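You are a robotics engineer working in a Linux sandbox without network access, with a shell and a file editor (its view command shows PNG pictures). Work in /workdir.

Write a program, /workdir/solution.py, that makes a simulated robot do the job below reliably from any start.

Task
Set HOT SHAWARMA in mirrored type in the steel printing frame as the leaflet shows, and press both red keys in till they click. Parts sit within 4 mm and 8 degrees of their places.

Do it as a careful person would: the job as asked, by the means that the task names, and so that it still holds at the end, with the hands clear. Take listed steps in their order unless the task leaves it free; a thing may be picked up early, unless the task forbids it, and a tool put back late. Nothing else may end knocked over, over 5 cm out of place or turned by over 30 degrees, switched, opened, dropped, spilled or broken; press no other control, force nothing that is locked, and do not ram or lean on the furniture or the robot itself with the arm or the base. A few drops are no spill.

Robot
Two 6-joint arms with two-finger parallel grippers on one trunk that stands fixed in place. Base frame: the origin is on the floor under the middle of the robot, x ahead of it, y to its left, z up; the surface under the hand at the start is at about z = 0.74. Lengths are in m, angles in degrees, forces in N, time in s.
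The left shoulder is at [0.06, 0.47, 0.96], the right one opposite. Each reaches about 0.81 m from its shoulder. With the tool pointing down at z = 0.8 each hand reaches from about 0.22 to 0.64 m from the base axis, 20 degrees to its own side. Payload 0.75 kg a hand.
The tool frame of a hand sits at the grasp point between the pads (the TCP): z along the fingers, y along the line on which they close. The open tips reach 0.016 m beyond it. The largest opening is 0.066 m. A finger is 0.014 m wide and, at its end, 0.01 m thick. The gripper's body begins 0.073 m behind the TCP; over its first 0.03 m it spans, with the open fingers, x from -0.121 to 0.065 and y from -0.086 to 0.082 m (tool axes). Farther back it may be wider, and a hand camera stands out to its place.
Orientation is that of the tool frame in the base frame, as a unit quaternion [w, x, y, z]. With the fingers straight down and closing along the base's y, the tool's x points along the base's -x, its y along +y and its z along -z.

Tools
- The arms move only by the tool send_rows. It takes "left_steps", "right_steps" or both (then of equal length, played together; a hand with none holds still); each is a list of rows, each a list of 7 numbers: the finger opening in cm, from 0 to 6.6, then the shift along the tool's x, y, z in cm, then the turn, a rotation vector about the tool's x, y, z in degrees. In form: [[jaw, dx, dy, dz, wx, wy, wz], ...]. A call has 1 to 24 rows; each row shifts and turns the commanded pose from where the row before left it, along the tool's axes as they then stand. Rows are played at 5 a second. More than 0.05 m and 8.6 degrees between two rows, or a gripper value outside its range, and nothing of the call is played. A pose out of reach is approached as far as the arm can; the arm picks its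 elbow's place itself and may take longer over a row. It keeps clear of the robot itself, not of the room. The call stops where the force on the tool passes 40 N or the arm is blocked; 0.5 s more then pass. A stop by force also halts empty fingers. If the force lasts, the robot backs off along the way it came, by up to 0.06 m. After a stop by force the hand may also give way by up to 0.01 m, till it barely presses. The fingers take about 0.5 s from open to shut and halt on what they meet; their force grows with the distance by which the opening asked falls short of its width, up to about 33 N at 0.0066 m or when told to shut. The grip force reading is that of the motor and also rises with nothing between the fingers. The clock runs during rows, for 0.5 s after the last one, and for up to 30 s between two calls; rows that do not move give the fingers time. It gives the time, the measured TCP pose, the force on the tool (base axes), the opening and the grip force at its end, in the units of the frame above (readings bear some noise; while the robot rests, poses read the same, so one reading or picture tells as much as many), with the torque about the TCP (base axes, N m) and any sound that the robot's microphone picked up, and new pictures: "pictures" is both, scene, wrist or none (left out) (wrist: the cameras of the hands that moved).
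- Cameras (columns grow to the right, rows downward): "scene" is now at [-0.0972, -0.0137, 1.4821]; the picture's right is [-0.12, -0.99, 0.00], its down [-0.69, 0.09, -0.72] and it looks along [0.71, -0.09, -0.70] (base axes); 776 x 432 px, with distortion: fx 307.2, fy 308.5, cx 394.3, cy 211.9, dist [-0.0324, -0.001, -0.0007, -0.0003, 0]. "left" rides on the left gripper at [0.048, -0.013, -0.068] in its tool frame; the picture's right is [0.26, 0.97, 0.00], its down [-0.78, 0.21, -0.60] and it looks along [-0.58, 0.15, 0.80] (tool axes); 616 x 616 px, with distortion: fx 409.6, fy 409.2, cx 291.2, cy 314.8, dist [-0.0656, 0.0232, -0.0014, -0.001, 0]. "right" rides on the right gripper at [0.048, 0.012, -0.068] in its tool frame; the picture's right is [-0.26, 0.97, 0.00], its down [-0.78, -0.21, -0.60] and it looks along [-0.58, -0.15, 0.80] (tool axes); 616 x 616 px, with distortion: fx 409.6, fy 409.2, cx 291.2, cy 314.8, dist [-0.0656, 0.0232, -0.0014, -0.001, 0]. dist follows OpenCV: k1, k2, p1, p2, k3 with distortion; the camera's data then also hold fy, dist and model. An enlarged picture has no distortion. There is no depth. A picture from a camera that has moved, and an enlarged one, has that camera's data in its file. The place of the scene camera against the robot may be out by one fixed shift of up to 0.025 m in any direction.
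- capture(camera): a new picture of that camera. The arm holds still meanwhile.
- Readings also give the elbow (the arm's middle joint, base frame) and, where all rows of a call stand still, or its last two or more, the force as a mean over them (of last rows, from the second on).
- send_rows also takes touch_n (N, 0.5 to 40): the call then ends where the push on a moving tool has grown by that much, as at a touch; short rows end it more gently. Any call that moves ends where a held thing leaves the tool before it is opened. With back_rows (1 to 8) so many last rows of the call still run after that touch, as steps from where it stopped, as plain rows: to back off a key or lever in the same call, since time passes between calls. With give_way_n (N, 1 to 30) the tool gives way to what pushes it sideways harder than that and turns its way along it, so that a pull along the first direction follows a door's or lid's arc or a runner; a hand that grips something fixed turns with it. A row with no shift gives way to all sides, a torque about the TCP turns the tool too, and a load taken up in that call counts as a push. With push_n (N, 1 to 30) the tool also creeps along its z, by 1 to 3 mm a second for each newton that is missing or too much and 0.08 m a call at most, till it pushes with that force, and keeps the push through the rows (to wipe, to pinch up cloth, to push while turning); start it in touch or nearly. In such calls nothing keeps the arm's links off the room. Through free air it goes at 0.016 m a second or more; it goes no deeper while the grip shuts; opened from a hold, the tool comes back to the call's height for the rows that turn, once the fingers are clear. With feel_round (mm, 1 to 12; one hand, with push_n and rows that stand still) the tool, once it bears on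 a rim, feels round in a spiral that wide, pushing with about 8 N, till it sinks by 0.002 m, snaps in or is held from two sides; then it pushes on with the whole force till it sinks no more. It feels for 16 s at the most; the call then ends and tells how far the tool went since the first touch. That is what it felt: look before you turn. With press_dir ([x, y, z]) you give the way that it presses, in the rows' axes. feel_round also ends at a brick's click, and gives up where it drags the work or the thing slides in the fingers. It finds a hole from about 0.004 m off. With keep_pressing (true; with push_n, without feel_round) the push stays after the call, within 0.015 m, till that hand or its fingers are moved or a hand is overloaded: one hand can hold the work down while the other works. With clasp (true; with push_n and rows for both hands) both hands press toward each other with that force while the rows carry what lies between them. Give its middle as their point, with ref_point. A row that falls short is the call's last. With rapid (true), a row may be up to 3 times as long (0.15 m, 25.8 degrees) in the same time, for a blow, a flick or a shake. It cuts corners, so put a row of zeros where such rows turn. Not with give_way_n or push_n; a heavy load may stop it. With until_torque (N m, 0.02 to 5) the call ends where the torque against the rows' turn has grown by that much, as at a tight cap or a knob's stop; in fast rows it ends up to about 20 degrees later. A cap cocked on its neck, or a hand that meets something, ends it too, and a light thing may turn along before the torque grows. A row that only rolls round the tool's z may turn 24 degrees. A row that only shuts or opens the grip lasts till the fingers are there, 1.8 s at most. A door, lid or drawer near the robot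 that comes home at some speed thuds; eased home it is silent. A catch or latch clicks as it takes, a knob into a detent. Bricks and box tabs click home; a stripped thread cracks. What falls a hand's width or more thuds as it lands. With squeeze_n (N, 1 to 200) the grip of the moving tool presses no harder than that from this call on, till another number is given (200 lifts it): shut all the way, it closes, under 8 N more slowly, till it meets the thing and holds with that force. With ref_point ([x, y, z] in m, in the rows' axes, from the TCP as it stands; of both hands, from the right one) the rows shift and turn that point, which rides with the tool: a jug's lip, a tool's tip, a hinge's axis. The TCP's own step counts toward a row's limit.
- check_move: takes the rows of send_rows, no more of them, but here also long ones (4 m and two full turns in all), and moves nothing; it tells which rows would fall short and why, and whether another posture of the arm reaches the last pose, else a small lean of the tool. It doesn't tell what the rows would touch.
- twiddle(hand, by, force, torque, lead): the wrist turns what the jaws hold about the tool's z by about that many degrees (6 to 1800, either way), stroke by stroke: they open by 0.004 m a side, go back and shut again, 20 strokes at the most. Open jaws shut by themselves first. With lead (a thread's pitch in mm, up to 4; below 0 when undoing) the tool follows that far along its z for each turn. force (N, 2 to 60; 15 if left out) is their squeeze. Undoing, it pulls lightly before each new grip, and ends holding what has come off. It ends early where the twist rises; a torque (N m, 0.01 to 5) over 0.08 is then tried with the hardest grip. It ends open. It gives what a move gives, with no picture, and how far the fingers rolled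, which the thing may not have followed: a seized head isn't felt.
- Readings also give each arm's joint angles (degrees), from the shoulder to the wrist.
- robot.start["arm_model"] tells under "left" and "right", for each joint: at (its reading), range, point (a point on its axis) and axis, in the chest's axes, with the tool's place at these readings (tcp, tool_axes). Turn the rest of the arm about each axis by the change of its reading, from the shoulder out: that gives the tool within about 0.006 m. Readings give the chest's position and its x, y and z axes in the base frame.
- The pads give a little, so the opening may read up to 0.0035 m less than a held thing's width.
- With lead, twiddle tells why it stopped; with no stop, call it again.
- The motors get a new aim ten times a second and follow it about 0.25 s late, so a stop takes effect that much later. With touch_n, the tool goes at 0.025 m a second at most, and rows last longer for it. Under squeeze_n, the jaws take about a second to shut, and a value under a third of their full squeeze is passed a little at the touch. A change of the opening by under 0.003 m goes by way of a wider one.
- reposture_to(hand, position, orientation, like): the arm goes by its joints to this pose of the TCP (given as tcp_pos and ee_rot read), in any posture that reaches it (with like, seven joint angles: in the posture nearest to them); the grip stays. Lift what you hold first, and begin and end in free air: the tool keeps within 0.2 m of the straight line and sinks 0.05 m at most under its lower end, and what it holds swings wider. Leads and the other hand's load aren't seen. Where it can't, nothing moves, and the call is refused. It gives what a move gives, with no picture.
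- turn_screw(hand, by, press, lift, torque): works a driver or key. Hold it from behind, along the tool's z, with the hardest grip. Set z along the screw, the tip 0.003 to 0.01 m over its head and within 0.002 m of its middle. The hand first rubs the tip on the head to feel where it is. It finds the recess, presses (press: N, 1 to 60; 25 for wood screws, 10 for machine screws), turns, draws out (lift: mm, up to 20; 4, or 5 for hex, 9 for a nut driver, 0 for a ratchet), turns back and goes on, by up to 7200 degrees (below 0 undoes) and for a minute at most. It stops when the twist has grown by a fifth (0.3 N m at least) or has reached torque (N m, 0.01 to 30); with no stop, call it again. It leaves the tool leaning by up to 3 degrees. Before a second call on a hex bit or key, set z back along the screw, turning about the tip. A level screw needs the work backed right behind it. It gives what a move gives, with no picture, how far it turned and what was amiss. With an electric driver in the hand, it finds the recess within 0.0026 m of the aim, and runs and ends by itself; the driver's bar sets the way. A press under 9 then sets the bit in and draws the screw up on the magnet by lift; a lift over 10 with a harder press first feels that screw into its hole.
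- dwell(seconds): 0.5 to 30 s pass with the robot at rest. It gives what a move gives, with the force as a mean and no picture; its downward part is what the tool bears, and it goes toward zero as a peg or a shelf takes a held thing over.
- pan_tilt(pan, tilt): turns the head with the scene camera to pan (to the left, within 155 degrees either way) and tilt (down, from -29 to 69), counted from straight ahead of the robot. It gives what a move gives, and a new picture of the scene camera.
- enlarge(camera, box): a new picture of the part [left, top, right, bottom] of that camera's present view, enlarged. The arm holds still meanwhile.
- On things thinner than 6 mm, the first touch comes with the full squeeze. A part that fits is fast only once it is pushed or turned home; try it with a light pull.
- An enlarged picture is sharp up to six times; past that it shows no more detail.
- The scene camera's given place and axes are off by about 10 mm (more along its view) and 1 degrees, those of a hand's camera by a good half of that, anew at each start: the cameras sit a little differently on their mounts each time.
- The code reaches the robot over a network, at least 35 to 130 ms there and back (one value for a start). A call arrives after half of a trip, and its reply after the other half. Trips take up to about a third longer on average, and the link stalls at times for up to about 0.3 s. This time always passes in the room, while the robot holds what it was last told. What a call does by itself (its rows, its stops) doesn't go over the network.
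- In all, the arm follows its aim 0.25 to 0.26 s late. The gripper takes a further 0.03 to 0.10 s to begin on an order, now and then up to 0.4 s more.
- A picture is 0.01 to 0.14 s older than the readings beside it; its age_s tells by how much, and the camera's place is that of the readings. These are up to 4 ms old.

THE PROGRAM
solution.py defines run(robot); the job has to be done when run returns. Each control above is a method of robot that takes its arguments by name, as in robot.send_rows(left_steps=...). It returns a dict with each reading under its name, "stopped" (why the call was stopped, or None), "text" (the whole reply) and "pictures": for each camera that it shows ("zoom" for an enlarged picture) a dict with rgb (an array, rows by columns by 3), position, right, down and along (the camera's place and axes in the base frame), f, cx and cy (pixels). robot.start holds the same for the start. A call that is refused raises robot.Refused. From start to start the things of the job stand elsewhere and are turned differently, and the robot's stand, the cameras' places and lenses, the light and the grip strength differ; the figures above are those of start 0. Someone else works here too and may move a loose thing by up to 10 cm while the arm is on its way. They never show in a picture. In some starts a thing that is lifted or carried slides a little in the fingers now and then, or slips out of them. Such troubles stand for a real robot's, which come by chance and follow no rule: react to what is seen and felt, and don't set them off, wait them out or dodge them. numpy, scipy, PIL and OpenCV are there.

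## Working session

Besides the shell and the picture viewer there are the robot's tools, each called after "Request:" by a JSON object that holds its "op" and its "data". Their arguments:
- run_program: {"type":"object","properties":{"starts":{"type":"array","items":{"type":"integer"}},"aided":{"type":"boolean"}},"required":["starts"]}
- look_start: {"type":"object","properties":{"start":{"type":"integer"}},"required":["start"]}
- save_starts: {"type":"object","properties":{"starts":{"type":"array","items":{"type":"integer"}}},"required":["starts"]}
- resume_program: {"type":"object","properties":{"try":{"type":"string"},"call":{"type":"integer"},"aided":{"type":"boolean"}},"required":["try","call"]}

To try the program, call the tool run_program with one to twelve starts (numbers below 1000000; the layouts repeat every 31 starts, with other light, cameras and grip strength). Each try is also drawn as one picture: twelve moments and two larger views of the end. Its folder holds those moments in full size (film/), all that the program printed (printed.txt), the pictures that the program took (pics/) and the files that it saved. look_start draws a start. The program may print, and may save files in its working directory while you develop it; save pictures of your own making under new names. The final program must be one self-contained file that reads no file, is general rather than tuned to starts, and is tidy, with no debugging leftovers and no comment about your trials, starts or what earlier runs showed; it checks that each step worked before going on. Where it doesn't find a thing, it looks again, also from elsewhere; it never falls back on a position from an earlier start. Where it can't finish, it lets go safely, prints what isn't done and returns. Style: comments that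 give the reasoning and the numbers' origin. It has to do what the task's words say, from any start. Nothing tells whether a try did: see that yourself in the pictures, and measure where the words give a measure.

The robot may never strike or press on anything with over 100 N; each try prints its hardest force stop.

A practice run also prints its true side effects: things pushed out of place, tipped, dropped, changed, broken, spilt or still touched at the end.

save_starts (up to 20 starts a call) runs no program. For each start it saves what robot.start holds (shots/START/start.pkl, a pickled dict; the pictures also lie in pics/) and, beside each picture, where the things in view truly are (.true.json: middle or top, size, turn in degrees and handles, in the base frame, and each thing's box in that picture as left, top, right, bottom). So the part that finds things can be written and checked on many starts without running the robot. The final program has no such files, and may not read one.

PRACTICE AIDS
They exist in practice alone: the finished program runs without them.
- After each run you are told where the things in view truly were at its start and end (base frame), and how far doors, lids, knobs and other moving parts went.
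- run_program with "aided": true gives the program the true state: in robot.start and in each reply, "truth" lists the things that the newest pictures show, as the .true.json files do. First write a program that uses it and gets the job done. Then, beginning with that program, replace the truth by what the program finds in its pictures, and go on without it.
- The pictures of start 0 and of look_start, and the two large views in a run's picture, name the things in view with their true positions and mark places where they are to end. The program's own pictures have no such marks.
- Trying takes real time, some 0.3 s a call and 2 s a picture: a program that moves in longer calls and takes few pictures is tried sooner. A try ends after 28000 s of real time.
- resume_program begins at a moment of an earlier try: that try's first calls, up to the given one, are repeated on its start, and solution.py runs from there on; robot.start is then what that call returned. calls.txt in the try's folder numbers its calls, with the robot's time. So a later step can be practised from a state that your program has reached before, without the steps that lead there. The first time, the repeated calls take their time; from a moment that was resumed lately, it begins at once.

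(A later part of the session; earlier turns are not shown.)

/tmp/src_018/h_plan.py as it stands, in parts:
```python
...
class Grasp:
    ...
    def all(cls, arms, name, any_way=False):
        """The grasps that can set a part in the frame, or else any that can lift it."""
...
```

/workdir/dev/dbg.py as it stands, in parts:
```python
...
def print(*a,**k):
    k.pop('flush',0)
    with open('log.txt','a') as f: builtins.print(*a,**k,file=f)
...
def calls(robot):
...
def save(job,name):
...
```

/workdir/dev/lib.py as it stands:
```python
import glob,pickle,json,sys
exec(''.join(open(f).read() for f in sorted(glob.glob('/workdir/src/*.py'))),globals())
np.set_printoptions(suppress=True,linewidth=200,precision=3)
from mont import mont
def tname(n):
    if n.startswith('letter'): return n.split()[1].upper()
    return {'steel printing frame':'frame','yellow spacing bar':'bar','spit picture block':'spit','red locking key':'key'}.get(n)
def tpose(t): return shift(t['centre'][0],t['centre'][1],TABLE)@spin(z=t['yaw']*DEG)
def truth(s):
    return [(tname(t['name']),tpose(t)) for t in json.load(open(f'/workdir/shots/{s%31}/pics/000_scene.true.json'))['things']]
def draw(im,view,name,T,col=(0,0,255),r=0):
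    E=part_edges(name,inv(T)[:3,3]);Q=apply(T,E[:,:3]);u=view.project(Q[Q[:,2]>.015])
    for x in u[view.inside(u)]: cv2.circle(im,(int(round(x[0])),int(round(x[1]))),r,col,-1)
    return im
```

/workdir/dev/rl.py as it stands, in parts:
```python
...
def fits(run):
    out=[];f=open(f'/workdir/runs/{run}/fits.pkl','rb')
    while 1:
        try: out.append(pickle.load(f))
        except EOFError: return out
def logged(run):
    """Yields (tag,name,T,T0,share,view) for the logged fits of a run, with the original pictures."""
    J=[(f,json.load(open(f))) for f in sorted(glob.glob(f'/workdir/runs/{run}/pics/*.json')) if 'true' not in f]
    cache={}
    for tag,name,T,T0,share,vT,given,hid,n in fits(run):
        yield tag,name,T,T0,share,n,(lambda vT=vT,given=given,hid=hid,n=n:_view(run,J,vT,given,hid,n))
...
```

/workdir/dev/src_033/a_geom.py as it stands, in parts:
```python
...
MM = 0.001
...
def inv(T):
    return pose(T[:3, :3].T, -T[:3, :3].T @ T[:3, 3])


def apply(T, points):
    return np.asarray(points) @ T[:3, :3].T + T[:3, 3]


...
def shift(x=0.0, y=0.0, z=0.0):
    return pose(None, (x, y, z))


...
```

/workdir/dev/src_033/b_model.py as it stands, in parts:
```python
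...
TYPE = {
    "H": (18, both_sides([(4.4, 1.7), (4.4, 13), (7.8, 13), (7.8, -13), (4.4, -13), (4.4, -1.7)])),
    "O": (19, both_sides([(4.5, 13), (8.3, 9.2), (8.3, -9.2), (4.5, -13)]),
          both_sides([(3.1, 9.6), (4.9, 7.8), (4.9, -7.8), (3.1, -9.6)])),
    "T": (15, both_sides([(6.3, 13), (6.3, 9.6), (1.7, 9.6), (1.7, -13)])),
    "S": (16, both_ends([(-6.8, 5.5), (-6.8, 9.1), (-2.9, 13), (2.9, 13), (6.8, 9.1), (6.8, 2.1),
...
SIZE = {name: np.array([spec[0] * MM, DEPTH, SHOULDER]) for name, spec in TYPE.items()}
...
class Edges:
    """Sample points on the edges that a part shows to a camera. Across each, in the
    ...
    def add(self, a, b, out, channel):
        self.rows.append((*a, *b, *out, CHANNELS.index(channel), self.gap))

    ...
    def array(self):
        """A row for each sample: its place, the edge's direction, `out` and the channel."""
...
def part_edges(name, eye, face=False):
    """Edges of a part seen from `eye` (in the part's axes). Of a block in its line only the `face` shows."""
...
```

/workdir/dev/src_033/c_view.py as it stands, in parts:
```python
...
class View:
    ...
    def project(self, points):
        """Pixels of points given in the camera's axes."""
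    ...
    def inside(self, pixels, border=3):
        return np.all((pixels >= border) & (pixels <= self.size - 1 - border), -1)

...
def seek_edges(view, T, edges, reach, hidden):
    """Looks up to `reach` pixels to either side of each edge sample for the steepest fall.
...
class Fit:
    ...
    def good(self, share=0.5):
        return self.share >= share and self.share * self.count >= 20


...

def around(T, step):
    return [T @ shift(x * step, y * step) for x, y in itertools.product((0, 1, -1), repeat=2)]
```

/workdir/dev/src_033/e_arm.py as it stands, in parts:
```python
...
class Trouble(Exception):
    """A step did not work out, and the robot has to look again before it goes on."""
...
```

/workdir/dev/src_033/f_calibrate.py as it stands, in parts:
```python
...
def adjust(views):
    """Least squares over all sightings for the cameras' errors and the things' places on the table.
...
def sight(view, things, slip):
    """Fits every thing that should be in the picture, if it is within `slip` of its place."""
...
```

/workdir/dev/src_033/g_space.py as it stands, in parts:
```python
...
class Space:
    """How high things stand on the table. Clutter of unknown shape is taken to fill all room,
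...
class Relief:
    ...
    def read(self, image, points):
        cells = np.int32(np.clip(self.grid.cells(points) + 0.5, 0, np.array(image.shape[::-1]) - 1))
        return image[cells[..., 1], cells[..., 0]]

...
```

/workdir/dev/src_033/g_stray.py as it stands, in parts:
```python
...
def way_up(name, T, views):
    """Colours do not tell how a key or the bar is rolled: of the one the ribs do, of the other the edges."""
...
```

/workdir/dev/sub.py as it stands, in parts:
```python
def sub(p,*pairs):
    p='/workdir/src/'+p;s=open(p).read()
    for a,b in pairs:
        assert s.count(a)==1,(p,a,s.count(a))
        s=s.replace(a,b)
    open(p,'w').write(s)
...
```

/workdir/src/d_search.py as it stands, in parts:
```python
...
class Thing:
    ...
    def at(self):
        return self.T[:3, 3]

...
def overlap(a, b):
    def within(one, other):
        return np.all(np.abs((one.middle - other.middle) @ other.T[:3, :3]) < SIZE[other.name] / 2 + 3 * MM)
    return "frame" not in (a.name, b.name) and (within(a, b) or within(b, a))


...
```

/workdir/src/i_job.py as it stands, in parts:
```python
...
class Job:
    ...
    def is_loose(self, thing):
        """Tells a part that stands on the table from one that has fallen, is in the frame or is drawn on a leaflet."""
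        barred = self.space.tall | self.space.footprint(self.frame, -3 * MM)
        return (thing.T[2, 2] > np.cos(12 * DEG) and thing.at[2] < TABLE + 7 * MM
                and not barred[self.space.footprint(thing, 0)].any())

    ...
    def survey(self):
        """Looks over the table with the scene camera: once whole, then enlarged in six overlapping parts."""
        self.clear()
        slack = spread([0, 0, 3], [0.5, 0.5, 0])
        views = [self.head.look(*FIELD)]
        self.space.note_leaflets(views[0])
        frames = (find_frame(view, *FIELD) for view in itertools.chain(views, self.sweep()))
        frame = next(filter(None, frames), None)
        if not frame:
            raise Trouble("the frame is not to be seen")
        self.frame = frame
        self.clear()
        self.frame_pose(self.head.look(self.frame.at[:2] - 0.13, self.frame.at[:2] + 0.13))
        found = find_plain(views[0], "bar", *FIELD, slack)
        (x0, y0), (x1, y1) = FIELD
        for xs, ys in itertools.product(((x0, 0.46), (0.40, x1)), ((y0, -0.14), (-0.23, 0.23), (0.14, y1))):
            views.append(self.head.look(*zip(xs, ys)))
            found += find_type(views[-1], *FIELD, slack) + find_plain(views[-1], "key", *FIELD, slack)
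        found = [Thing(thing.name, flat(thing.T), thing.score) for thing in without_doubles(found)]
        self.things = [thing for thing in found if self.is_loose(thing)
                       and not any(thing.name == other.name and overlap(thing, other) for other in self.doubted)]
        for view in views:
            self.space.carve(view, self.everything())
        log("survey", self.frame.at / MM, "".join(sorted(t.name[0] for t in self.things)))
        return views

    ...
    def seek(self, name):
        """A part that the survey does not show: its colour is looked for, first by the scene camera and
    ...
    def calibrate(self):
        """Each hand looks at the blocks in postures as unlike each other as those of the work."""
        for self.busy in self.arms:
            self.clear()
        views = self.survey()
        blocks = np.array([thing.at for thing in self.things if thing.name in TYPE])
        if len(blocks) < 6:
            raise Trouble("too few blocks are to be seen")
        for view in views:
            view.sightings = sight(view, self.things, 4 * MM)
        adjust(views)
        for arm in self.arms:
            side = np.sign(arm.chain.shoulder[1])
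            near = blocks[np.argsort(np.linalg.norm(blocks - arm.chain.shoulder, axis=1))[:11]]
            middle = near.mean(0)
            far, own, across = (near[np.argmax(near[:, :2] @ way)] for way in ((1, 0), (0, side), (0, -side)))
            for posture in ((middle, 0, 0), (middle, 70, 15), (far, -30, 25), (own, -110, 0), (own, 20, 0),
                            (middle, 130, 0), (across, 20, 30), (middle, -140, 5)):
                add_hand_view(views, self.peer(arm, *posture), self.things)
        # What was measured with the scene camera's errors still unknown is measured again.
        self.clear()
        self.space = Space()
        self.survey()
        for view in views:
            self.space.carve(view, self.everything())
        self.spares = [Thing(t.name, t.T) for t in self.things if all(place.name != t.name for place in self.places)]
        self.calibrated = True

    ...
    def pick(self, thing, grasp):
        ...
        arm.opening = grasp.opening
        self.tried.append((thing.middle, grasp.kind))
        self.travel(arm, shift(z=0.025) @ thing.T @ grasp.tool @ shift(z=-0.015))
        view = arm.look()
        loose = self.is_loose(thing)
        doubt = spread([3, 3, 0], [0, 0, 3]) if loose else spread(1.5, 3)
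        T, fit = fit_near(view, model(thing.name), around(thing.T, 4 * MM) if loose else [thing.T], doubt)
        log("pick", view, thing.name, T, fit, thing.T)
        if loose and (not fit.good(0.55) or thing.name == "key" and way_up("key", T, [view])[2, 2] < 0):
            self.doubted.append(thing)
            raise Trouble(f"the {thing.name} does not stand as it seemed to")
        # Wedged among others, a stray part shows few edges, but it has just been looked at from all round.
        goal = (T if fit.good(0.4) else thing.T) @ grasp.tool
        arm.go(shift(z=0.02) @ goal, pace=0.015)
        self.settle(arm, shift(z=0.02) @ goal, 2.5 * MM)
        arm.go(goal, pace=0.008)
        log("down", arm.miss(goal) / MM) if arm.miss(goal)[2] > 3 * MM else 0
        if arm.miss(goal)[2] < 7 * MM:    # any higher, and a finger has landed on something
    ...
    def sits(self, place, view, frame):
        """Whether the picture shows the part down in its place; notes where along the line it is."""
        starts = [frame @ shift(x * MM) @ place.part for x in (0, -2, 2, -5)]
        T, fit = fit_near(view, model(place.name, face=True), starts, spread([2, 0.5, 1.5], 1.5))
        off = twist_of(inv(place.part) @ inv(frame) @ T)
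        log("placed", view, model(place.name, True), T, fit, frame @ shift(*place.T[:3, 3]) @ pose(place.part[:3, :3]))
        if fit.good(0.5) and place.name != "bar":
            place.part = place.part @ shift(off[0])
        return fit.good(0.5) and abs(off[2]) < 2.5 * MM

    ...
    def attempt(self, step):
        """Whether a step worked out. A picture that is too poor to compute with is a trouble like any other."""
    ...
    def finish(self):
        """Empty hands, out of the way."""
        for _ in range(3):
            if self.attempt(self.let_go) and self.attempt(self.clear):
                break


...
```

```bash
cd /workdir && export PYTHONPATH=dev:$PYTHONPATH && python3 - <<'E'
from sub import *
sub('i_job.py',
("""        views = self.survey()
        blocks = np.array([thing.at for thing in self.things if thing.name in TYPE])
        if len(blocks) < 6:
            raise Trouble("too few blocks are to be seen")
        for view in views:
            view.sightings = sight(view, self.things, 4 * MM)
        adjust(views)
""","""        # The scene camera may show things 6 in 100 too large or small. Once corrected, it finds more of them.
        for _ in range(2):
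            self.space = Space()
            views = self.survey()
            for view in views:
                view.sightings = sight(view, self.things, 4 * MM)
            adjust(views)
        blocks = np.array([thing.at for thing in self.things if thing.name in TYPE])
        if len(blocks) < 6:
            raise Trouble("too few blocks are to be seen")
"""))
E
cat > /tmp/t.py <<'E'
from rl import *
def ends(view, T):
    half, _, top = SIZE["bar"] * (0.5, 1, 1)
    verdicts = []
    for end in (-1, 1):
        points = apply(inv(view.T) @ T, [(end * (half + d * MM), 0, z) for d, z in ((-5, top), (6, top), (6, 0))])
        pixels = view.project(points)
        if view.inside(pixels).all() and points[:, 2].min() > 0.02:
            inner, *outer = zip(*np.int32(pixels + 0.5).T[::-1])
            if not any(view.hidden[p] for p in (inner, *outer)):
                verdicts.append((bool(view.yellow[inner] | view.wood[inner] | view.glare[inner]), not all(view.yellow[p] for p in outer)))
    return verdicts
import collections
C=collections.Counter()
for run in sorted(os.listdir('runs')):
    if run<'024' or not os.path.exists(f'runs/{run}/fits.pkl'): continue
    for tag,name,T,T0,share,n,get in logged(run):
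        if name=='bar' and tag in('pick','placed') and share>=.5:
            try: v=get()
            except Exception as e: continue
            r=[ends(v,T@shift(d*MM)) for d in (0,-12,12,-30,30,-60,60)]
            ok=[bool(x) and all(all(y) for y in x) for x in r]
            C[tag,v.file[-9:-4].strip('_'),len(r[0]),ok[0],sum(ok[1:])]+=1
            if not ok[0] or sum(ok[1:]): print(run,tag,n,round(share,2),r[0],np.int8(ok),v.file[-14:])
for k in sorted(C): print(k,C[k])
E
python3 /tmp/t.py
```

```text
024_start33 pick 15 0.98 [(True, True)] [1 0 1 0 1 0 0] 172_right.json
025_start39 pick 3 1.0 [(True, True)] [1 0 0 0 1 0 0] 072_right.json
025_start40 pick 3 1.0 [(True, True)] [1 0 0 0 0 1 0] 072_right.json
026_start45 pick 3 0.79 [(True, True)] [1 0 0 0 1 0 0] 074_right.json
026_start63 pick 3 1.0 [(True, True)] [1 0 0 0 0 1 0] 073_right.json
026_start63 pick 7 0.66 [(True, True)] [1 0 1 1 1 1 0] 095_right.json
026_start63 pick 11 0.51 [(True, True)] [1 0 1 0 1 0 0] 117_right.json
026_start63 pick 15 0.97 [(True, True)] [1 1 1 1 0 0 0] 142_right.json
026_start63 pick 25 0.76 [(True, True)] [1 1 0 0 0 0 0] 217_right.json
026_start63 pick 30 0.52 [(True, False)] [0 0 1 0 1 0 0] 245_right.json
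026_start63 pick 34 0.88 [(True, False)] [0 1 0 0 0 0 0] 268_right.json
026_start63 pick 49 0.51 [(True, True)] [1 0 0 0 1 0 0] 357_right.json
026_start63 pick 53 0.96 [(True, True)] [1 1 1 1 0 1 0] 381_right.json
026_start63 pick 58 0.73 [(True, True)] [1 1 1 1 1 1 0] 414_right.json
026_start63 pick 72 0.99 [(True, True)] [1 1 0 0 0 0 0] 497_right.json
026_start63 pick 82 1.0 [(True, False)] [0 0 1 0 0 0 0] 555_right.json
026_start63 pick 87 0.92 [(True, True)] [1 0 1 1 0 0 0] 590_right.json
026_start64 pick 3 0.98 [] [0 0 0 0 0 0 0] 072_right.json
026_start64 placed 5 0.9 [] [0 0 0 0 0 0 0] 093_right.json
026_start66 pick 3 0.99 [(True, True)] [1 1 0 1 1 0 1] 074_right.json
026_start67 pick 3 0.99 [(True, True)] [1 0 0 1 0 1 0] 073_right.json
027_start63 pick 3 0.99 [(True, True)] [1 0 0 1 0 1 0] 102_right.json
027_start63 placed 6 0.68 [(True, True)] [1 1 1 1 0 1 0] 138_right.json
027_start63 placed 8 0.67 [(True, True), (True, True)] [1 0 1 1 0 1 0] 143_right.json
028_start63 pick 3 1.0 [(True, True)] [1 0 0 0 0 1 0] 073_right.json
028_start63 pick 5 1.0 [(True, True)] [1 0 0 0 1 1 0] 098_right.json
028_start69 pick 3 0.77 [] [0 0 0 0 0 0 0] 073_right.json
028_start69 pick 5 0.95 [] [0 0 0 0 0 0 0] 097_right.json
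028_start69 pick 38 1.0 [] [0 0 0 0 0 0 0] 347_right.json
028_start69 pick 40 1.0 [] [0 0 0 0 0 0 0] 367_right.json
028_start69 pick 42 0.83 [] [0 0 0 0 0 0 0] 381_right.json
028_start70 pick 3 1.0 [(True, True)] [1 0 0 0 1 0 0] 072_right.json
028_start70 pick 5 0.81 [(True, True)] [1 0 0 0 1 0 0] 094_right.json
028_start70 pick 54 0.99 [(True, True)] [1 1 0 1 0 0 1] 459_right.json
029_start71 pick 5 0.89 [(True, True)] [1 1 0 1 0 0 1] 096_right.json
029_start71 pick 25 0.86 [(True, True)] [1 0 0 1 0 0 0] 250_right.json
029_start71 pick 73 0.92 [(True, True)] [1 0 0 1 0 0 0] 608_right.json
029_start72 pick 28 0.85 [(True, True)] [1 1 0 1 0 0 0] 245_right.json
029_start73 pick 8 1.0 [(True, True)] [1 0 1 0 1 0 0] 119_right.json
029_start73 pick 13 1.0 [(True, True)] [1 1 0 1 0 0 0] 160_right.json
029_start74 pick 56 1.0 [(True, True)] [1 0 0 0 1 0 0] 460_right.json
030_start75 pick 10 0.9 [] [0 0 0 0 0 0 1] 137_right.json
030_start75 pick 13 0.9 [] [0 0 0 0 0 0 0] 153_right.json
030_start75 pick 30 0.7 [(True, True)] [1 0 1 0 1 0 0] 289_right.json
030_start76 pick 13 1.0 [(True, True)] [1 0 1 0 1 0 1] 160_right.json
030_start76 pick 15 0.95 [(True, True)] [1 0 0 0 1 0 0] 186_right.json
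030_start77 pick 23 1.0 [] [0 0 0 0 0 0 0] 253_right.json
030_start77 pick 27 1.0 [] [0 0 0 0 0 0 0] 279_right.json
030_start77 pick 34 1.0 [] [0 0 0 0 0 0 0] 329_right.json
030_start77 pick 41 0.97 [] [0 0 0 0 0 0 0] 376_right.json
030_start77 pick 51 1.0 [] [0 0 0 0 0 0 0] 446_right.json
030_start77 pick 82 1.0 [] [0 0 0 0 0 0 0] 677_right.json
030_start93 pick 65 0.75 [] [0 0 0 0 0 0 0] 457_right.json
031_start94 pick 23 1.0 [(True, True)] [1 0 1 0 1 0 0] 210_right.json
031_start94 pick 27 0.98 [(True, True)] [1 0 1 0 0 0 0] 244_right.json
031_start94 pick 32 0.6 [(True, True)] [1 0 1 0 1 0 0] 271_right.json
031_start94 pick 41 1.0 [(True, True)] [1 0 1 0 1 0 0] 331_right.json
031_start94 pick 50 0.98 [(True, True)] [1 0 0 0 1 0 0] 402_right.json
031_start94 pick 63 1.0 [] [0 0 0 0 0 0 0] 474_right.json
031_start94 placed 127 0.59 [(True, False), (False, True)] [0 0 0 0 0 0 0] /892_zoom.json
031_start96 pick 28 0.73 [(True, False), (True, True)] [0 0 0 0 0 0 0] /234_left.json
031_start96 pick 63 0.89 [(True, True)] [1 0 0 0 0 1 0] 441_right.json
031_start96 pick 73 0.88 [(True, True)] [1 0 0 0 0 0 1] 499_right.json
031_start96 pick 78 0.61 [(True, False), (True, True)] [0 0 0 0 0 0 0] /528_left.json
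031_start97 pick 3 0.99 [(True, True)] [1 1 0 1 1 0 0] 074_right.json
031_start97 pick 7 1.0 [(True, True)] [1 1 0 1 0 0 0] /108_left.json
031_start97 pick 12 1.0 [(True, True)] [1 0 1 0 0 0 0] /139_left.json
031_start97 pick 24 1.0 [(True, True)] [1 1 0 0 0 0 0] /228_left.json
031_start97 pick 29 1.0 [(True, True)] [1 1 0 1 0 0 0] /256_left.json
031_start97 pick 33 0.84 [(True, False)] [0 0 0 0 0 0 0] /288_left.json
031_start97 pick 38 0.98 [(True, True)] [1 0 1 0 0 0 0] /317_left.json
031_start97 pick 46 0.87 [(True, False)] [0 0 0 0 0 1 0] /377_left.json
031_start97 pick 51 1.0 [(True, True)] [1 1 0 1 0 1 0] /414_left.json
031_start97 pick 60 1.0 [(True, True)] [1 0 1 0 1 0 0] /471_left.json
032_start101 pick 3 1.0 [(True, True)] [1 0 0 0 1 0 0] 073_right.json
032_start103 placed 5 0.99 [(True, True)] [1 1 0 1 0 0 0] 094_right.json
032_start98 pick 3 1.0 [(True, True)] [1 1 0 1 0 1 0] 074_right.json
032_start98 placed 6 0.95 [(True, True)] [1 1 0 1 0 0 0] 108_right.json
032_start99 placed 5 1.0 [] [0 0 0 0 0 0 1] 093_right.json
('pick', 'ight.', 0, False, 0) 15
('pick', 'ight.', 0, False, 1) 1
('pick', 'ight.', 1, False, 1) 2
('pick', 'ight.', 1, False, 2) 1
('pick', 'ight.', 1, True, 0) 126
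('pick', 'ight.', 1, True, 1) 19
('pick', 'ight.', 1, True, 2) 13
('pick', 'ight.', 1, True, 3) 6
('pick', 'ight.', 1, True, 4) 3
('pick', 'ight.', 1, True, 5) 1
('pick', 'left.', 1, False, 0) 1
('pick', 'left.', 1, False, 1) 1
('pick', 'left.', 1, True, 0) 8
('pick', 'left.', 1, True, 1) 3
('pick', 'left.', 1, True, 2) 3
('pick', 'left.', 1, True, 3) 1
('pick', 'left.', 2, False, 0) 2
('pick', 'left.', 2, True, 0) 1
('placed', 'ight.', 0, False, 0) 1
('placed', 'ight.', 0, False, 1) 1
('placed', 'ight.', 1, True, 0) 19
('placed', 'ight.', 1, True, 2) 2
('placed', 'ight.', 1, True, 4) 1
('placed', 'ight.', 2, True, 3) 1
('placed', 'left.', 1, True, 0) 1
('placed', 'zoom.', 2, False, 0) 1
('placed', 'zoom.', 2, True, 0) 4
```

```bash
cd /workdir && export PYTHONPATH=dev:$PYTHONPATH && cat > /tmp/t.py <<'E'
from rl import *
def ends(view, T):
    seen = inv(view.T) @ T
    edges = part_edges("bar", inv(seen)[:3, 3])
    out=[]
    for end in (-1,1):
        points, normal, found, sharp = seek_edges(view, seen, edges[(edges[:, 3] == 0) & (edges[:, 0] * end > 0)], 4, view.hidden)
        out.append((len(sharp),int(sharp.sum())))
    return out
D=[]
for run in sorted(os.listdir('runs')):
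    if run<'024' or not os.path.exists(f'runs/{run}/fits.pkl'): continue
    for tag,name,T,T0,share,n,get in logged(run):
        if name=='bar' and tag in('pick','placed') and share>=.5:
            try: v=get()
            except Exception as e: continue
            D.append((run,tag,n,share,abs(T[2,2])>.98 and T[2,3]<.747,[ends(v,T@shift(d*MM)) for d in (0,-12,12,-30,30,-60,60)]))
pickle.dump(D,open('/tmp/D.pkl','wb'))
import collections
for tag in('pick','placed'):
    H=collections.Counter();G=collections.Counter()
    for run,t,n,share,loose,r in D:
        if t!=tag or (t=='pick' and not loose): continue
        f=lambda e:min([b/a for a,b in e if a>=7],default=-1)
        H[round(f(r[0]),1)]+=1
        if f(r[0])<.6: print(run,t,n,round(share,2),r[0])
        for e in r[1:]: G[round(f(e),1)]+=1
    print(tag,sorted(H.items()),'\n',sorted(G.items()))
E
python3 /tmp/t.py
```

```text
026_start63 pick 11 0.51 [(28, 12), (0, 0)]
026_start63 pick 30 0.52 [(0, 0), (14, 0)]
026_start63 pick 49 0.51 [(28, 14), (0, 0)]
026_start63 pick 78 0.51 [(0, 0), (28, 12)]
028_start69 pick 3 0.77 [(0, 0), (2, 2)]
028_start69 pick 5 0.95 [(0, 0), (5, 5)]
028_start69 pick 38 1.0 [(0, 0), (3, 3)]
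028_start69 pick 40 1.0 [(0, 0), (2, 2)]
028_start69 pick 42 0.83 [(0, 0), (4, 4)]
030_start75 pick 10 0.9 [(0, 0), (4, 4)]
030_start75 pick 13 0.9 [(2, 2), (0, 0)]
030_start93 pick 65 0.75 [(6, 6), (0, 0)]
031_start94 pick 32 0.6 [(0, 0), (28, 12)]
031_start94 pick 63 1.0 [(0, 0), (4, 4)]
031_start96 pick 28 0.73 [(13, 4), (28, 28)]
031_start96 pick 78 0.61 [(14, 2), (28, 28)]
pick [(-1, 9), (0.0, 1), (0.1, 1), (0.3, 1), (0.4, 3), (0.5, 1), (0.9, 6), (1.0, 160)] 
 [(-1, 32), (0.0, 437), (0.1, 106), (0.2, 57), (0.3, 26), (0.4, 22), (0.5, 400), (0.6, 8), (0.7, 2), (0.8, 1), (0.9, 1)]
025_start40 placed 9 0.86 [(28, 16), (28, 17)]
026_start64 placed 5 0.9 [(0, 0), (0, 0)]
027_start63 placed 6 0.68 [(0, 0), (28, 14)]
027_start63 placed 8 0.67 [(28, 6), (28, 14)]
031_start94 placed 127 0.59 [(28, 14), (28, 28)]
031_start97 placed 88 0.77 [(28, 17), (28, 16)]
032_start99 placed 5 1.0 [(0, 0), (2, 2)]
placed [(-1, 2), (0.2, 1), (0.5, 2), (0.6, 2), (0.9, 2), (1.0, 22)] 
 [(-1, 10), (0.0, 91), (0.1, 8), (0.2, 12), (0.3, 5), (0.4, 2), (0.5, 57), (1.0, 1)]
```

```bash
cd /workdir && export PYTHONPATH=dev:$PYTHONPATH && python3 - <<'E'
s=open('/tmp/t.py').read()
i=s.index('def ends');j=s.index('D=[]')
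s=s[:i]+'''def ends(view, T):
    out=[]
    x,y,z=SIZE["bar"]*(.5,.4,1)
    for end in (-1,1):
        edges=Edges(1*MM)
        edges.add((end*x,-y,z),(end*x,y,z),(end,0,0),"yellow")
        sharp = seek_edges(view, inv(view.T) @ T, edges.array(), 4, view.hidden)[3]
        out.append((len(sharp),int(sharp.sum())))
    return out
'''+s[j:].replace('a>=7','a>=4')
open('/tmp/t.py','w').write(s)
E
python3 /tmp/t.py
```

```text
026_start63 pick 30 0.52 [(0, 0), (13, 0)]
028_start69 pick 3 0.77 [(0, 0), (0, 0)]
028_start69 pick 38 1.0 [(0, 0), (2, 2)]
028_start69 pick 40 1.0 [(0, 0), (1, 1)]
028_start69 pick 42 0.83 [(0, 0), (3, 3)]
030_start75 pick 10 0.9 [(0, 0), (3, 3)]
030_start75 pick 13 0.9 [(1, 1), (0, 0)]
031_start94 pick 63 1.0 [(0, 0), (3, 3)]
031_start96 pick 18 0.85 [(13, 0), (0, 0)]
pick [(-1, 7), (0.0, 2), (0.9, 10), (1.0, 163)] 
 [(-1, 21), (0.0, 1014), (0.1, 23), (0.2, 12), (0.3, 1), (0.4, 3), (0.5, 6), (0.6, 2), (0.7, 1), (0.8, 2), (0.9, 1), (1.0, 6)]
026_start64 placed 5 0.9 [(0, 0), (0, 0)]
027_start63 placed 6 0.68 [(0, 0), (13, 0)]
027_start63 placed 8 0.67 [(13, 7), (13, 0)]
031_start94 placed 127 0.59 [(13, 0), (13, 13)]
032_start99 placed 5 1.0 [(0, 0), (0, 0)]
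placed [(-1, 2), (0.0, 3), (1.0, 26)] 
 [(-1, 8), (0.0, 176), (0.2, 1), (1.0, 1)]
```

```bash
cd /workdir && export PYTHONPATH=dev:$PYTHONPATH && python3 - <<'E'
from sub import *
sub('c_view.py',
("""def around(T, step):""",'''def bar_ends(view, T):
    """The bar's long sides match wherever it lies along them. For each end in sight: whether it is there too."""
    (x, y, z), verdicts = SIZE["bar"] * (0.5, 0.4, 1), []
    for end in (-1, 1):
        edges = Edges(1 * MM)
        edges.add((end * x, -y, z), (end * x, y, z), (end, 0, 0), "yellow")
        sharp = seek_edges(view, inv(view.T) @ T, edges.array(), 4, view.hidden)[3]
        if len(sharp) >= 3:
            verdicts.append(sharp.mean() > 0.6)
    return verdicts


def around(T, step):'''))
sub('i_job.py',
("""        if loose and (not fit.good(0.55) or thing.name == "key" and way_up("key", T, [view])[2, 2] < 0):
""","""        if loose and (not fit.good(0.55) or thing.name == "bar" and not all(bar_ends(view, T))
                      or thing.name == "key" and way_up("key", T, [view])[2, 2] < 0):
"""),
("""        if fit.good(0.5) and place.name != "bar":
            place.part = place.part @ shift(off[0])
""","""        if place.name == "bar":
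            if set(bar_ends(view, T)) != {True}:
                return False
        elif fit.good(0.5):
            place.part = place.part @ shift(off[0])
"""),
("""        self.things = [thing for thing in found if self.is_loose(thing)
                       and not any(thing.name == other.name and overlap(thing, other) for other in self.doubted)]
""","""        self.things = [thing for thing in found if self.is_loose(thing) and not any(
            thing.name == other.name and np.linalg.norm(thing.middle - other.middle) < 0.02 for other in self.doubted)]
"""),
)
E
cat > dev/x19.py <<'E'
def run(robot):
    robot=calls(robot);t=time.time()
    job=Job(robot);job.attempt(job.calibrate);save(job,'cal')
    for name in ("A","key","bar"):
        try:
            x=job.seek(name);builtins.print('FALSE',name,x.at.round(3))
        except Trouble as e: builtins.print(e)
        print('calls',type(robot).n,time.time()-t)
    job.finish()
E
dev/mk.sh dev/x19.py
```

```text
(no output)
```

Request:
{"op": "run_program", "data": {"starts": [47,48,51,79]}}

```text
start 47: the program ran to its end; ended at 604 s after 325 calls; force stops 0; side effects: none; picture: runs/035_start47/film.png
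truly, at the start (base frame, m): steel printing frame middle [0.279, -0.033, 0.749], turned -84.0 degrees; yellow spacing bar middle [0.356, -0.216, 0.746], turned -20.0 degrees; spit picture block middle [0.517, 0.18, 0.752], turned 128.0 degrees; letter h block middle [0.39, -0.141, 0.752], turned 74.0 degrees; letter o block middle [0.429, -0.093, 0.752], turned -74.0 degrees; letter t block middle [0.407, 0.066, 0.752], turned 101.0 degrees; spit picture block middle [0.578, 0.091, 0.752], turned -162.0 degrees; letter s block middle [0.64, 0.035, 0.752], turned -66.0 degrees; letter h block middle [0.353, 0.132, 0.752], turned 138.0 degrees; letter a block middle [0.301, 0.177, 0.752], turned -118.0 degrees; letter w block middle [0.606, -0.201, 0.752], turned -179.0 degrees; letter a block middle [0.553, -0.229, 0.752], turned 146.0 degrees; letter r block middle [0.448, -0.289, 0.752], turned -87.0 degrees; letter m block middle [0.38, -0.016, 0.752], turned 121.0 degrees; letter a block middle [0.54, -0.056, 0.752], turned 137.0 degrees; red locking key middle [0.504, 0.073, 0.75], turned 177.0 degrees
truly, at the end (base frame, m): steel printing frame middle [0.279, -0.033, 0.749], turned -84.0 degrees; yellow spacing bar middle [0.356, -0.216, 0.746], turned -20.0 degrees; spit picture block middle [0.517, 0.18, 0.752], turned 128.0 degrees; letter h block middle [0.39, -0.141, 0.752], turned 74.0 degrees; letter o block middle [0.429, -0.093, 0.752], turned -74.0 degrees; letter t block middle [0.407, 0.066, 0.752], turned 101.0 degrees; spit picture block middle [0.578, 0.091, 0.752], turned -162.0 degrees; letter s block middle [0.64, 0.035, 0.752], turned -66.0 degrees; letter h block middle [0.353, 0.132, 0.752], turned 138.0 degrees; letter a block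 middle [0.301, 0.177, 0.752], turned -118.0 degrees; letter w block middle [0.606, -0.201, 0.752], turned -179.0 degrees; letter a block middle [0.553, -0.229, 0.752], turned 146.0 degrees; letter r block middle [0.448, -0.289, 0.752], turned -87.0 degrees; letter m block middle [0.38, -0.016, 0.752], turned 121.0 degrees; letter a block middle [0.54, -0.056, 0.752], turned 137.0 degrees; red locking key middle [0.504, 0.073, 0.75], turned 177.0 degrees
no A is to be seen
no key is to be seen
no bar is to be seen

start 48: the program ran to its end; ended at 400 s after 211 calls; force stops 0; side effects: none; picture: runs/035_start48/film.png
truly, at the start (base frame, m): steel printing frame middle [0.281, -0.137, 0.749], turned -94.0 degrees; yellow spacing bar middle [0.313, -0.296, 0.746], turned 5.0 degrees; spit picture block middle [0.505, -0.122, 0.752], turned -137.0 degrees; letter h block middle [0.527, -0.325, 0.752], turned -56.0 degrees; letter o block middle [0.443, -0.364, 0.752], turned -82.0 degrees; letter t block middle [0.478, -0.305, 0.752], turned -81.0 degrees; spit picture block middle [0.505, 0.002, 0.752], turned 127.0 degrees; letter s block middle [0.44, -0.138, 0.752], turned 2.0 degrees; letter h block middle [0.394, 0.012, 0.752], turned 34.0 degrees; letter a block middle [0.625, -0.207, 0.752], turned 71.0 degrees; letter w block middle [0.565, -0.202, 0.752], turned -150.0 degrees; letter a block middle [0.592, -0.482, 0.752], turned 167.0 degrees; letter r block middle [0.403, -0.065, 0.752], turned 49.0 degrees; letter m block middle [0.61, 0.016, 0.752], turned 162.0 degrees; letter a block middle [0.59, 0.111, 0.752], turned -81.0 degrees; red locking key middle [0.267, 0.034, 0.75], turned 58.0 degrees
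truly, at the end (base frame, m): steel printing frame middle [0.281, -0.137, 0.749], turned -94.0 degrees; yellow spacing bar middle [0.313, -0.296, 0.746], turned 5.0 degrees; spit picture block middle [0.505, -0.122, 0.752], turned -137.0 degrees; letter h block middle [0.527, -0.325, 0.752], turned -56.0 degrees; letter o block middle [0.443, -0.364, 0.752], turned -82.0 degrees; letter t block middle [0.478, -0.305, 0.752], turned -81.0 degrees; spit picture block middle [0.505, 0.002, 0.752], turned 127.0 degrees; letter s block middle [0.44, -0.138, 0.752], turned 2.0 degrees; letter h block middle [0.394, 0.012, 0.752], turned 34.0 degrees; letter a block middle [0.625, -0.207, 0.752], turned 71.0 degrees; letter w block middle [0.565, -0.202, 0.752], turned -150.0 degrees; letter a block middle [0.592, -0.482, 0.752], turned 167.0 degrees; letter r block middle [0.403, -0.065, 0.752], turned 49.0 degrees; letter m block middle [0.61, 0.016, 0.752], turned 162.0 degrees; letter a block middle [0.59, 0.111, 0.752], turned -81.0 degrees; red locking key middle [0.267, 0.034, 0.75], turned 58.0 degrees
FALSE A [0.6 0.  0.8]
FALSE key [0.3 0.  0.8]
no bar is to be seen

start 51: the program ran to its end; ended at 232 s after 131 calls; force stops 0; side effects: none; picture: runs/035_start51/film.png
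truly, at the start (base frame, m): steel printing frame middle [0.322, 0.058, 0.749], turned -89.0 degrees; yellow spacing bar middle [0.44, -0.02, 0.746], turned 97.0 degrees; spit picture block middle [0.397, 0.23, 0.752], turned -112.0 degrees; letter h block middle [0.544, -0.071, 0.752], turned 101.0 degrees; letter o block middle [0.455, 0.162, 0.752], turned -64.0 degrees; letter t block middle [0.365, -0.119, 0.752], turned 33.0 degrees; spit picture block middle [0.653, 0.155, 0.752], turned 73.0 degrees; letter s block middle [0.54, -0.149, 0.752], turned 21.0 degrees; letter h block middle [0.289, 0.324, 0.752], turned -26.0 degrees; letter a block middle [0.571, 0.235, 0.752], turned -178.0 degrees; letter w block middle [0.501, 0.044, 0.752], turned -148.0 degrees; letter a block middle [0.614, -0.141, 0.752], turned 121.0 degrees; letter r block middle [0.612, 0.268, 0.752], turned -4.0 degrees; letter m block middle [0.568, 0.172, 0.752], turned -120.0 degrees; letter a block middle [0.63, 0.34, 0.752], turned -91.0 degrees; red locking key middle [0.518, 0.175, 0.75], turned -150.0 degrees
truly, at the end (base frame, m): steel printing frame middle [0.322, 0.058, 0.749], turned -89.0 degrees; yellow spacing bar middle [0.44, -0.02, 0.746], turned 97.0 degrees; spit picture block middle [0.397, 0.23, 0.752], turned -112.0 degrees; letter h block middle [0.544, -0.071, 0.752], turned 101.0 degrees; letter o block middle [0.455, 0.162, 0.752], turned -64.0 degrees; letter t block middle [0.365, -0.119, 0.752], turned 33.0 degrees; spit picture block middle [0.653, 0.155, 0.752], turned 73.0 degrees; letter s block middle [0.54, -0.149, 0.752], turned 21.0 degrees; letter h block middle [0.289, 0.324, 0.752], turned -26.0 degrees; letter a block middle [0.571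, 0.235, 0.752], turned -178.0 degrees; letter w block middle [0.501, 0.044, 0.752], turned -148.0 degrees; letter a block middle [0.614, -0.141, 0.752], turned 121.0 degrees; letter r block middle [0.612, 0.268, 0.752], turned -4.0 degrees; letter m block middle [0.568, 0.172, 0.752], turned -120.0 degrees; letter a block middle [0.63, 0.34, 0.752], turned -91.0 degrees; red locking key middle [0.518, 0.175, 0.75], turned -150.0 degrees
FALSE A [0.7 0.2 0.8]
FALSE key [ 0.4 -0.3  0.7]
no bar is to be seen

start 79: the program ran to its end; ended at 359 s after 180 calls; force stops 0; side effects: none; picture: runs/035_start79/film.png
truly, at the start (base frame, m): steel printing frame middle [0.281, -0.137, 0.749], turned -94.0 degrees; yellow spacing bar middle [0.313, -0.296, 0.746], turned 5.0 degrees; spit picture block middle [0.505, -0.122, 0.752], turned -137.0 degrees; letter h block middle [0.527, -0.325, 0.752], turned -56.0 degrees; letter o block middle [0.443, -0.364, 0.752], turned -82.0 degrees; letter t block middle [0.478, -0.305, 0.752], turned -81.0 degrees; spit picture block middle [0.505, 0.002, 0.752], turned 127.0 degrees; letter s block middle [0.44, -0.138, 0.752], turned 2.0 degrees; letter h block middle [0.394, 0.012, 0.752], turned 34.0 degrees; letter a block middle [0.625, -0.207, 0.752], turned 71.0 degrees; letter w block middle [0.565, -0.202, 0.752], turned -150.0 degrees; letter a block middle [0.592, -0.482, 0.752], turned 167.0 degrees; letter r block middle [0.403, -0.065, 0.752], turned 49.0 degrees; letter m block middle [0.61, 0.016, 0.752], turned 162.0 degrees; letter a block middle [0.59, 0.111, 0.752], turned -81.0 degrees; red locking key middle [0.267, 0.034, 0.75], turned 58.0 degrees
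truly, at the end (base frame, m): steel printing frame middle [0.281, -0.137, 0.749], turned -94.0 degrees; yellow spacing bar middle [0.313, -0.296, 0.746], turned 5.0 degrees; spit picture block middle [0.505, -0.122, 0.752], turned -137.0 degrees; letter h block middle [0.527, -0.325, 0.752], turned -56.0 degrees; letter o block middle [0.443, -0.364, 0.752], turned -82.0 degrees; letter t block middle [0.478, -0.305, 0.752], turned -81.0 degrees; spit picture block middle [0.505, 0.002, 0.752], turned 127.0 degrees; letter s block middle [0.44, -0.138, 0.752], turned 2.0 degrees; letter h block middle [0.394, 0.012, 0.752], turned 34.0 degrees; letter a block middle [0.625, -0.207, 0.752], turned 71.0 degrees; letter w block middle [0.565, -0.202, 0.752], turned -150.0 degrees; letter a block middle [0.592, -0.482, 0.752], turned 167.0 degrees; letter r block middle [0.403, -0.065, 0.752], turned 49.0 degrees; letter m block middle [0.61, 0.016, 0.752], turned 162.0 degrees; letter a block middle [0.59, 0.111, 0.752], turned -81.0 degrees; red locking key middle [0.267, 0.034, 0.75], turned 58.0 degrees
FALSE A [ 0.5 -0.4  0.8]
FALSE key [0.4 0.  0.8]
FALSE bar [0.5 0.6 0.9]
```

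```bash
cd /workdir; for s in 47 48 51 79; do echo == $s; grep -v '^frame' runs/035_start$s/log.txt | cut -c1-150; done
```

```text
== 47
survey [301.2 -18.2 740. ] AAAEHHMNORSTWbkk
survey [299.  -21.6 740. ] AAAEHHMNORSTWbkkss
survey [281.3 -30.5 740. ] AAAEHHMNORSTWbkkss
saved cal call 67
locate A [539.9 194.3 767.1] [ 4.3 -9.  -0.9] 45 42 37
stray #4 False
locate A [ 609.  -225.7  772.7] [-4.4 -6.3  6.4] 76 67 63
stray #5 False
locate A [ 567.9 -248.3  769.4] [ 6.6 -4.4 -6.1] 12 12 9
stray #6 False
locate A [551.9 181.1 775.8] [-9.8  1.9  0.9] 31 27 23
stray #7 False
locate A [598.   84.6 771.4] [ 6.3 -7.8 -0.1] 148 145 130
stray #8 False
locate A [651.5  27.3 773.3] [-7.2  4.1 -5.6] 21 16 13
stray #9 False
locate A [565.7 -41.3 777.3] [-6.7 -7.3  0.9] 23 20 14
stray #10 False
locate A [ 507.7 -116.2  778. ] [-9.6 -1.4  2.3] 4 4 3
stray #11 False
locate A [ 632.2 -182.3  758.3] [6.1 3.9 6.9] 85 70 58
stray #12 False
locate A [ 493.5 -130.5  772.1] [ 9.5  0.6 -3.1] 21 18 15
stray #13 False
locate A [570.3 -55.3 775.2] [-9.5 -3.1 -0.5] 10 6 3
stray #14 False
locate A [ 467.1 -306.7  774.4] [-3.1  9.5  0.3] 8 8 5
stray #15 False
locate A [ 574.3 -241.3  767.7] [ 5.2 -5.6 -6.4] 23 14 8
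stray #16 False
locate A [656.2  30.4 772.1] [-4.   7.5 -5.2] 11 10 5
stray #17 False
locate A [561.4 -35.5 775.5] [-1.  0. 10.] 18 6 4
stray #18 False
locate A [ 628.9 -233.1  762.1] [-4.6  7.7 -4.4] 4 4 2
stray #19 False
locate A [594.2  78.  774.6] [7.8 6.2 0.8] 146 137 124
stray #20 False
calls 257 708.0512540340424
calls 290 780.6069529056549
calls 323 848.2391877174377
== 48
survey [ 299.6 -160.3  740. ] AAAEHHMNORSTWkkss
survey [ 292.8 -162.3  740. ] AAAEHHMNORSTWbkkss
survey [ 296.5 -148.9  740. ] AAAEHHMNORSTWbkkss
saved cal call 66
locate A [ 571.7 -492.5  770.9] [-0.2 10.  -0.4] 9 8 7
stray #4 False
locate A [ 564.  -246.2  757.6] [-2.2  9.6  1.8] 6 6 4
stray #5 False
locate A [ 501.1 -121.2  761.2] [ 7.5 -0.6 -6.6] 180 158 143
stray #6 False
locate A [619.6 139.8 759.5] [ 2.8 -7.2  6.3] 0 0 0
stray #7 False
locate A [618.5  11.9 770.7] [-1.2  4.1  9. ] 282 209 141
stray #8 True
calls 116 353.03915143013
locate key [407.   66.3 765.7] [7.  4.  5.9] 217 196 147
stray #9 False
locate key [331.  -68.4 760.8] [-10.   -0.4  -0.9] 87 82 73
stray #10 False
locate key [283.3  21.  762.7] [ 5.4 -0.3  8.4] 475 427 273
stray #11 True
calls 165 473.35914492607117
locate bar [ 386.2 -315.4  765.8] [-1.5  9.8  1.5] 111 106 85
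stray #12 False
calls 209 572.319473028183
== 51
survey [318.8  59.3 740. ] AAAEHHMNORSTWbkkss
survey [319.8  59.  740. ] AAAEHHMNORSTWbkkss
survey [327.2  55.6 740. ] AAAEHHMNORSTWbkkss
saved cal call 67
locate A [644.5 178.6 760.6] [-5.1 -7.6 -4. ] 549 414 237
stray #4 True
calls 75 239.95703768730164
calls 96 289.7405905723572
calls 129 372.310617685318
== 79
survey [ 274.9 -132.2  740. ] AAAEHHMNORSTWkkss
survey [ 275.  -134.6  740. ] AAAEHHMNORSTWbkkss
survey [ 297.  -155.4  740. ] AAAEHHMNORSTWbkkss
saved cal call 67
locate A [ 538.9 -456.6  757.5] [ 0.2 -9.8 -2.1] 1592 1350 14
stray #4 True
calls 75 241.75293636322021
locate key [ 522.3 -462.9  761. ] [ 2.4  5.9 -7.7] 653 238 0
stray #5 False
locate key [ 512.1 -466.5  777.6] [-2.4 -8.7  4.4] 639 288 0
stray #6 False
locate key [ 520.8 -463.9  753.2] [ 1.3 -8.3 -5.4] 501 312 0
stray #7 False
locate key [442.   18.1 756.1] [-6.8 -7.1 -1.7] 0 0 0
stray #8 False
locate key [292. -12. 748.] [ 0.  0. 10.] 0 0 0
stray #9 False
locate key [ 349. -120.  766.] [ 0.  0. 10.] 0 0 0
stray #10 False
locate key [414.8  46.9 762.2] [ 3.5  0.6 -9.3] 455 392 240
stray #11 True
calls 164 478.21987199783325
locate bar [459.8 584.3 856.2] [ 4.4 -4.1  8. ] 4931 3863 557
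stray #12 True
calls 178 508.87608790397644
```

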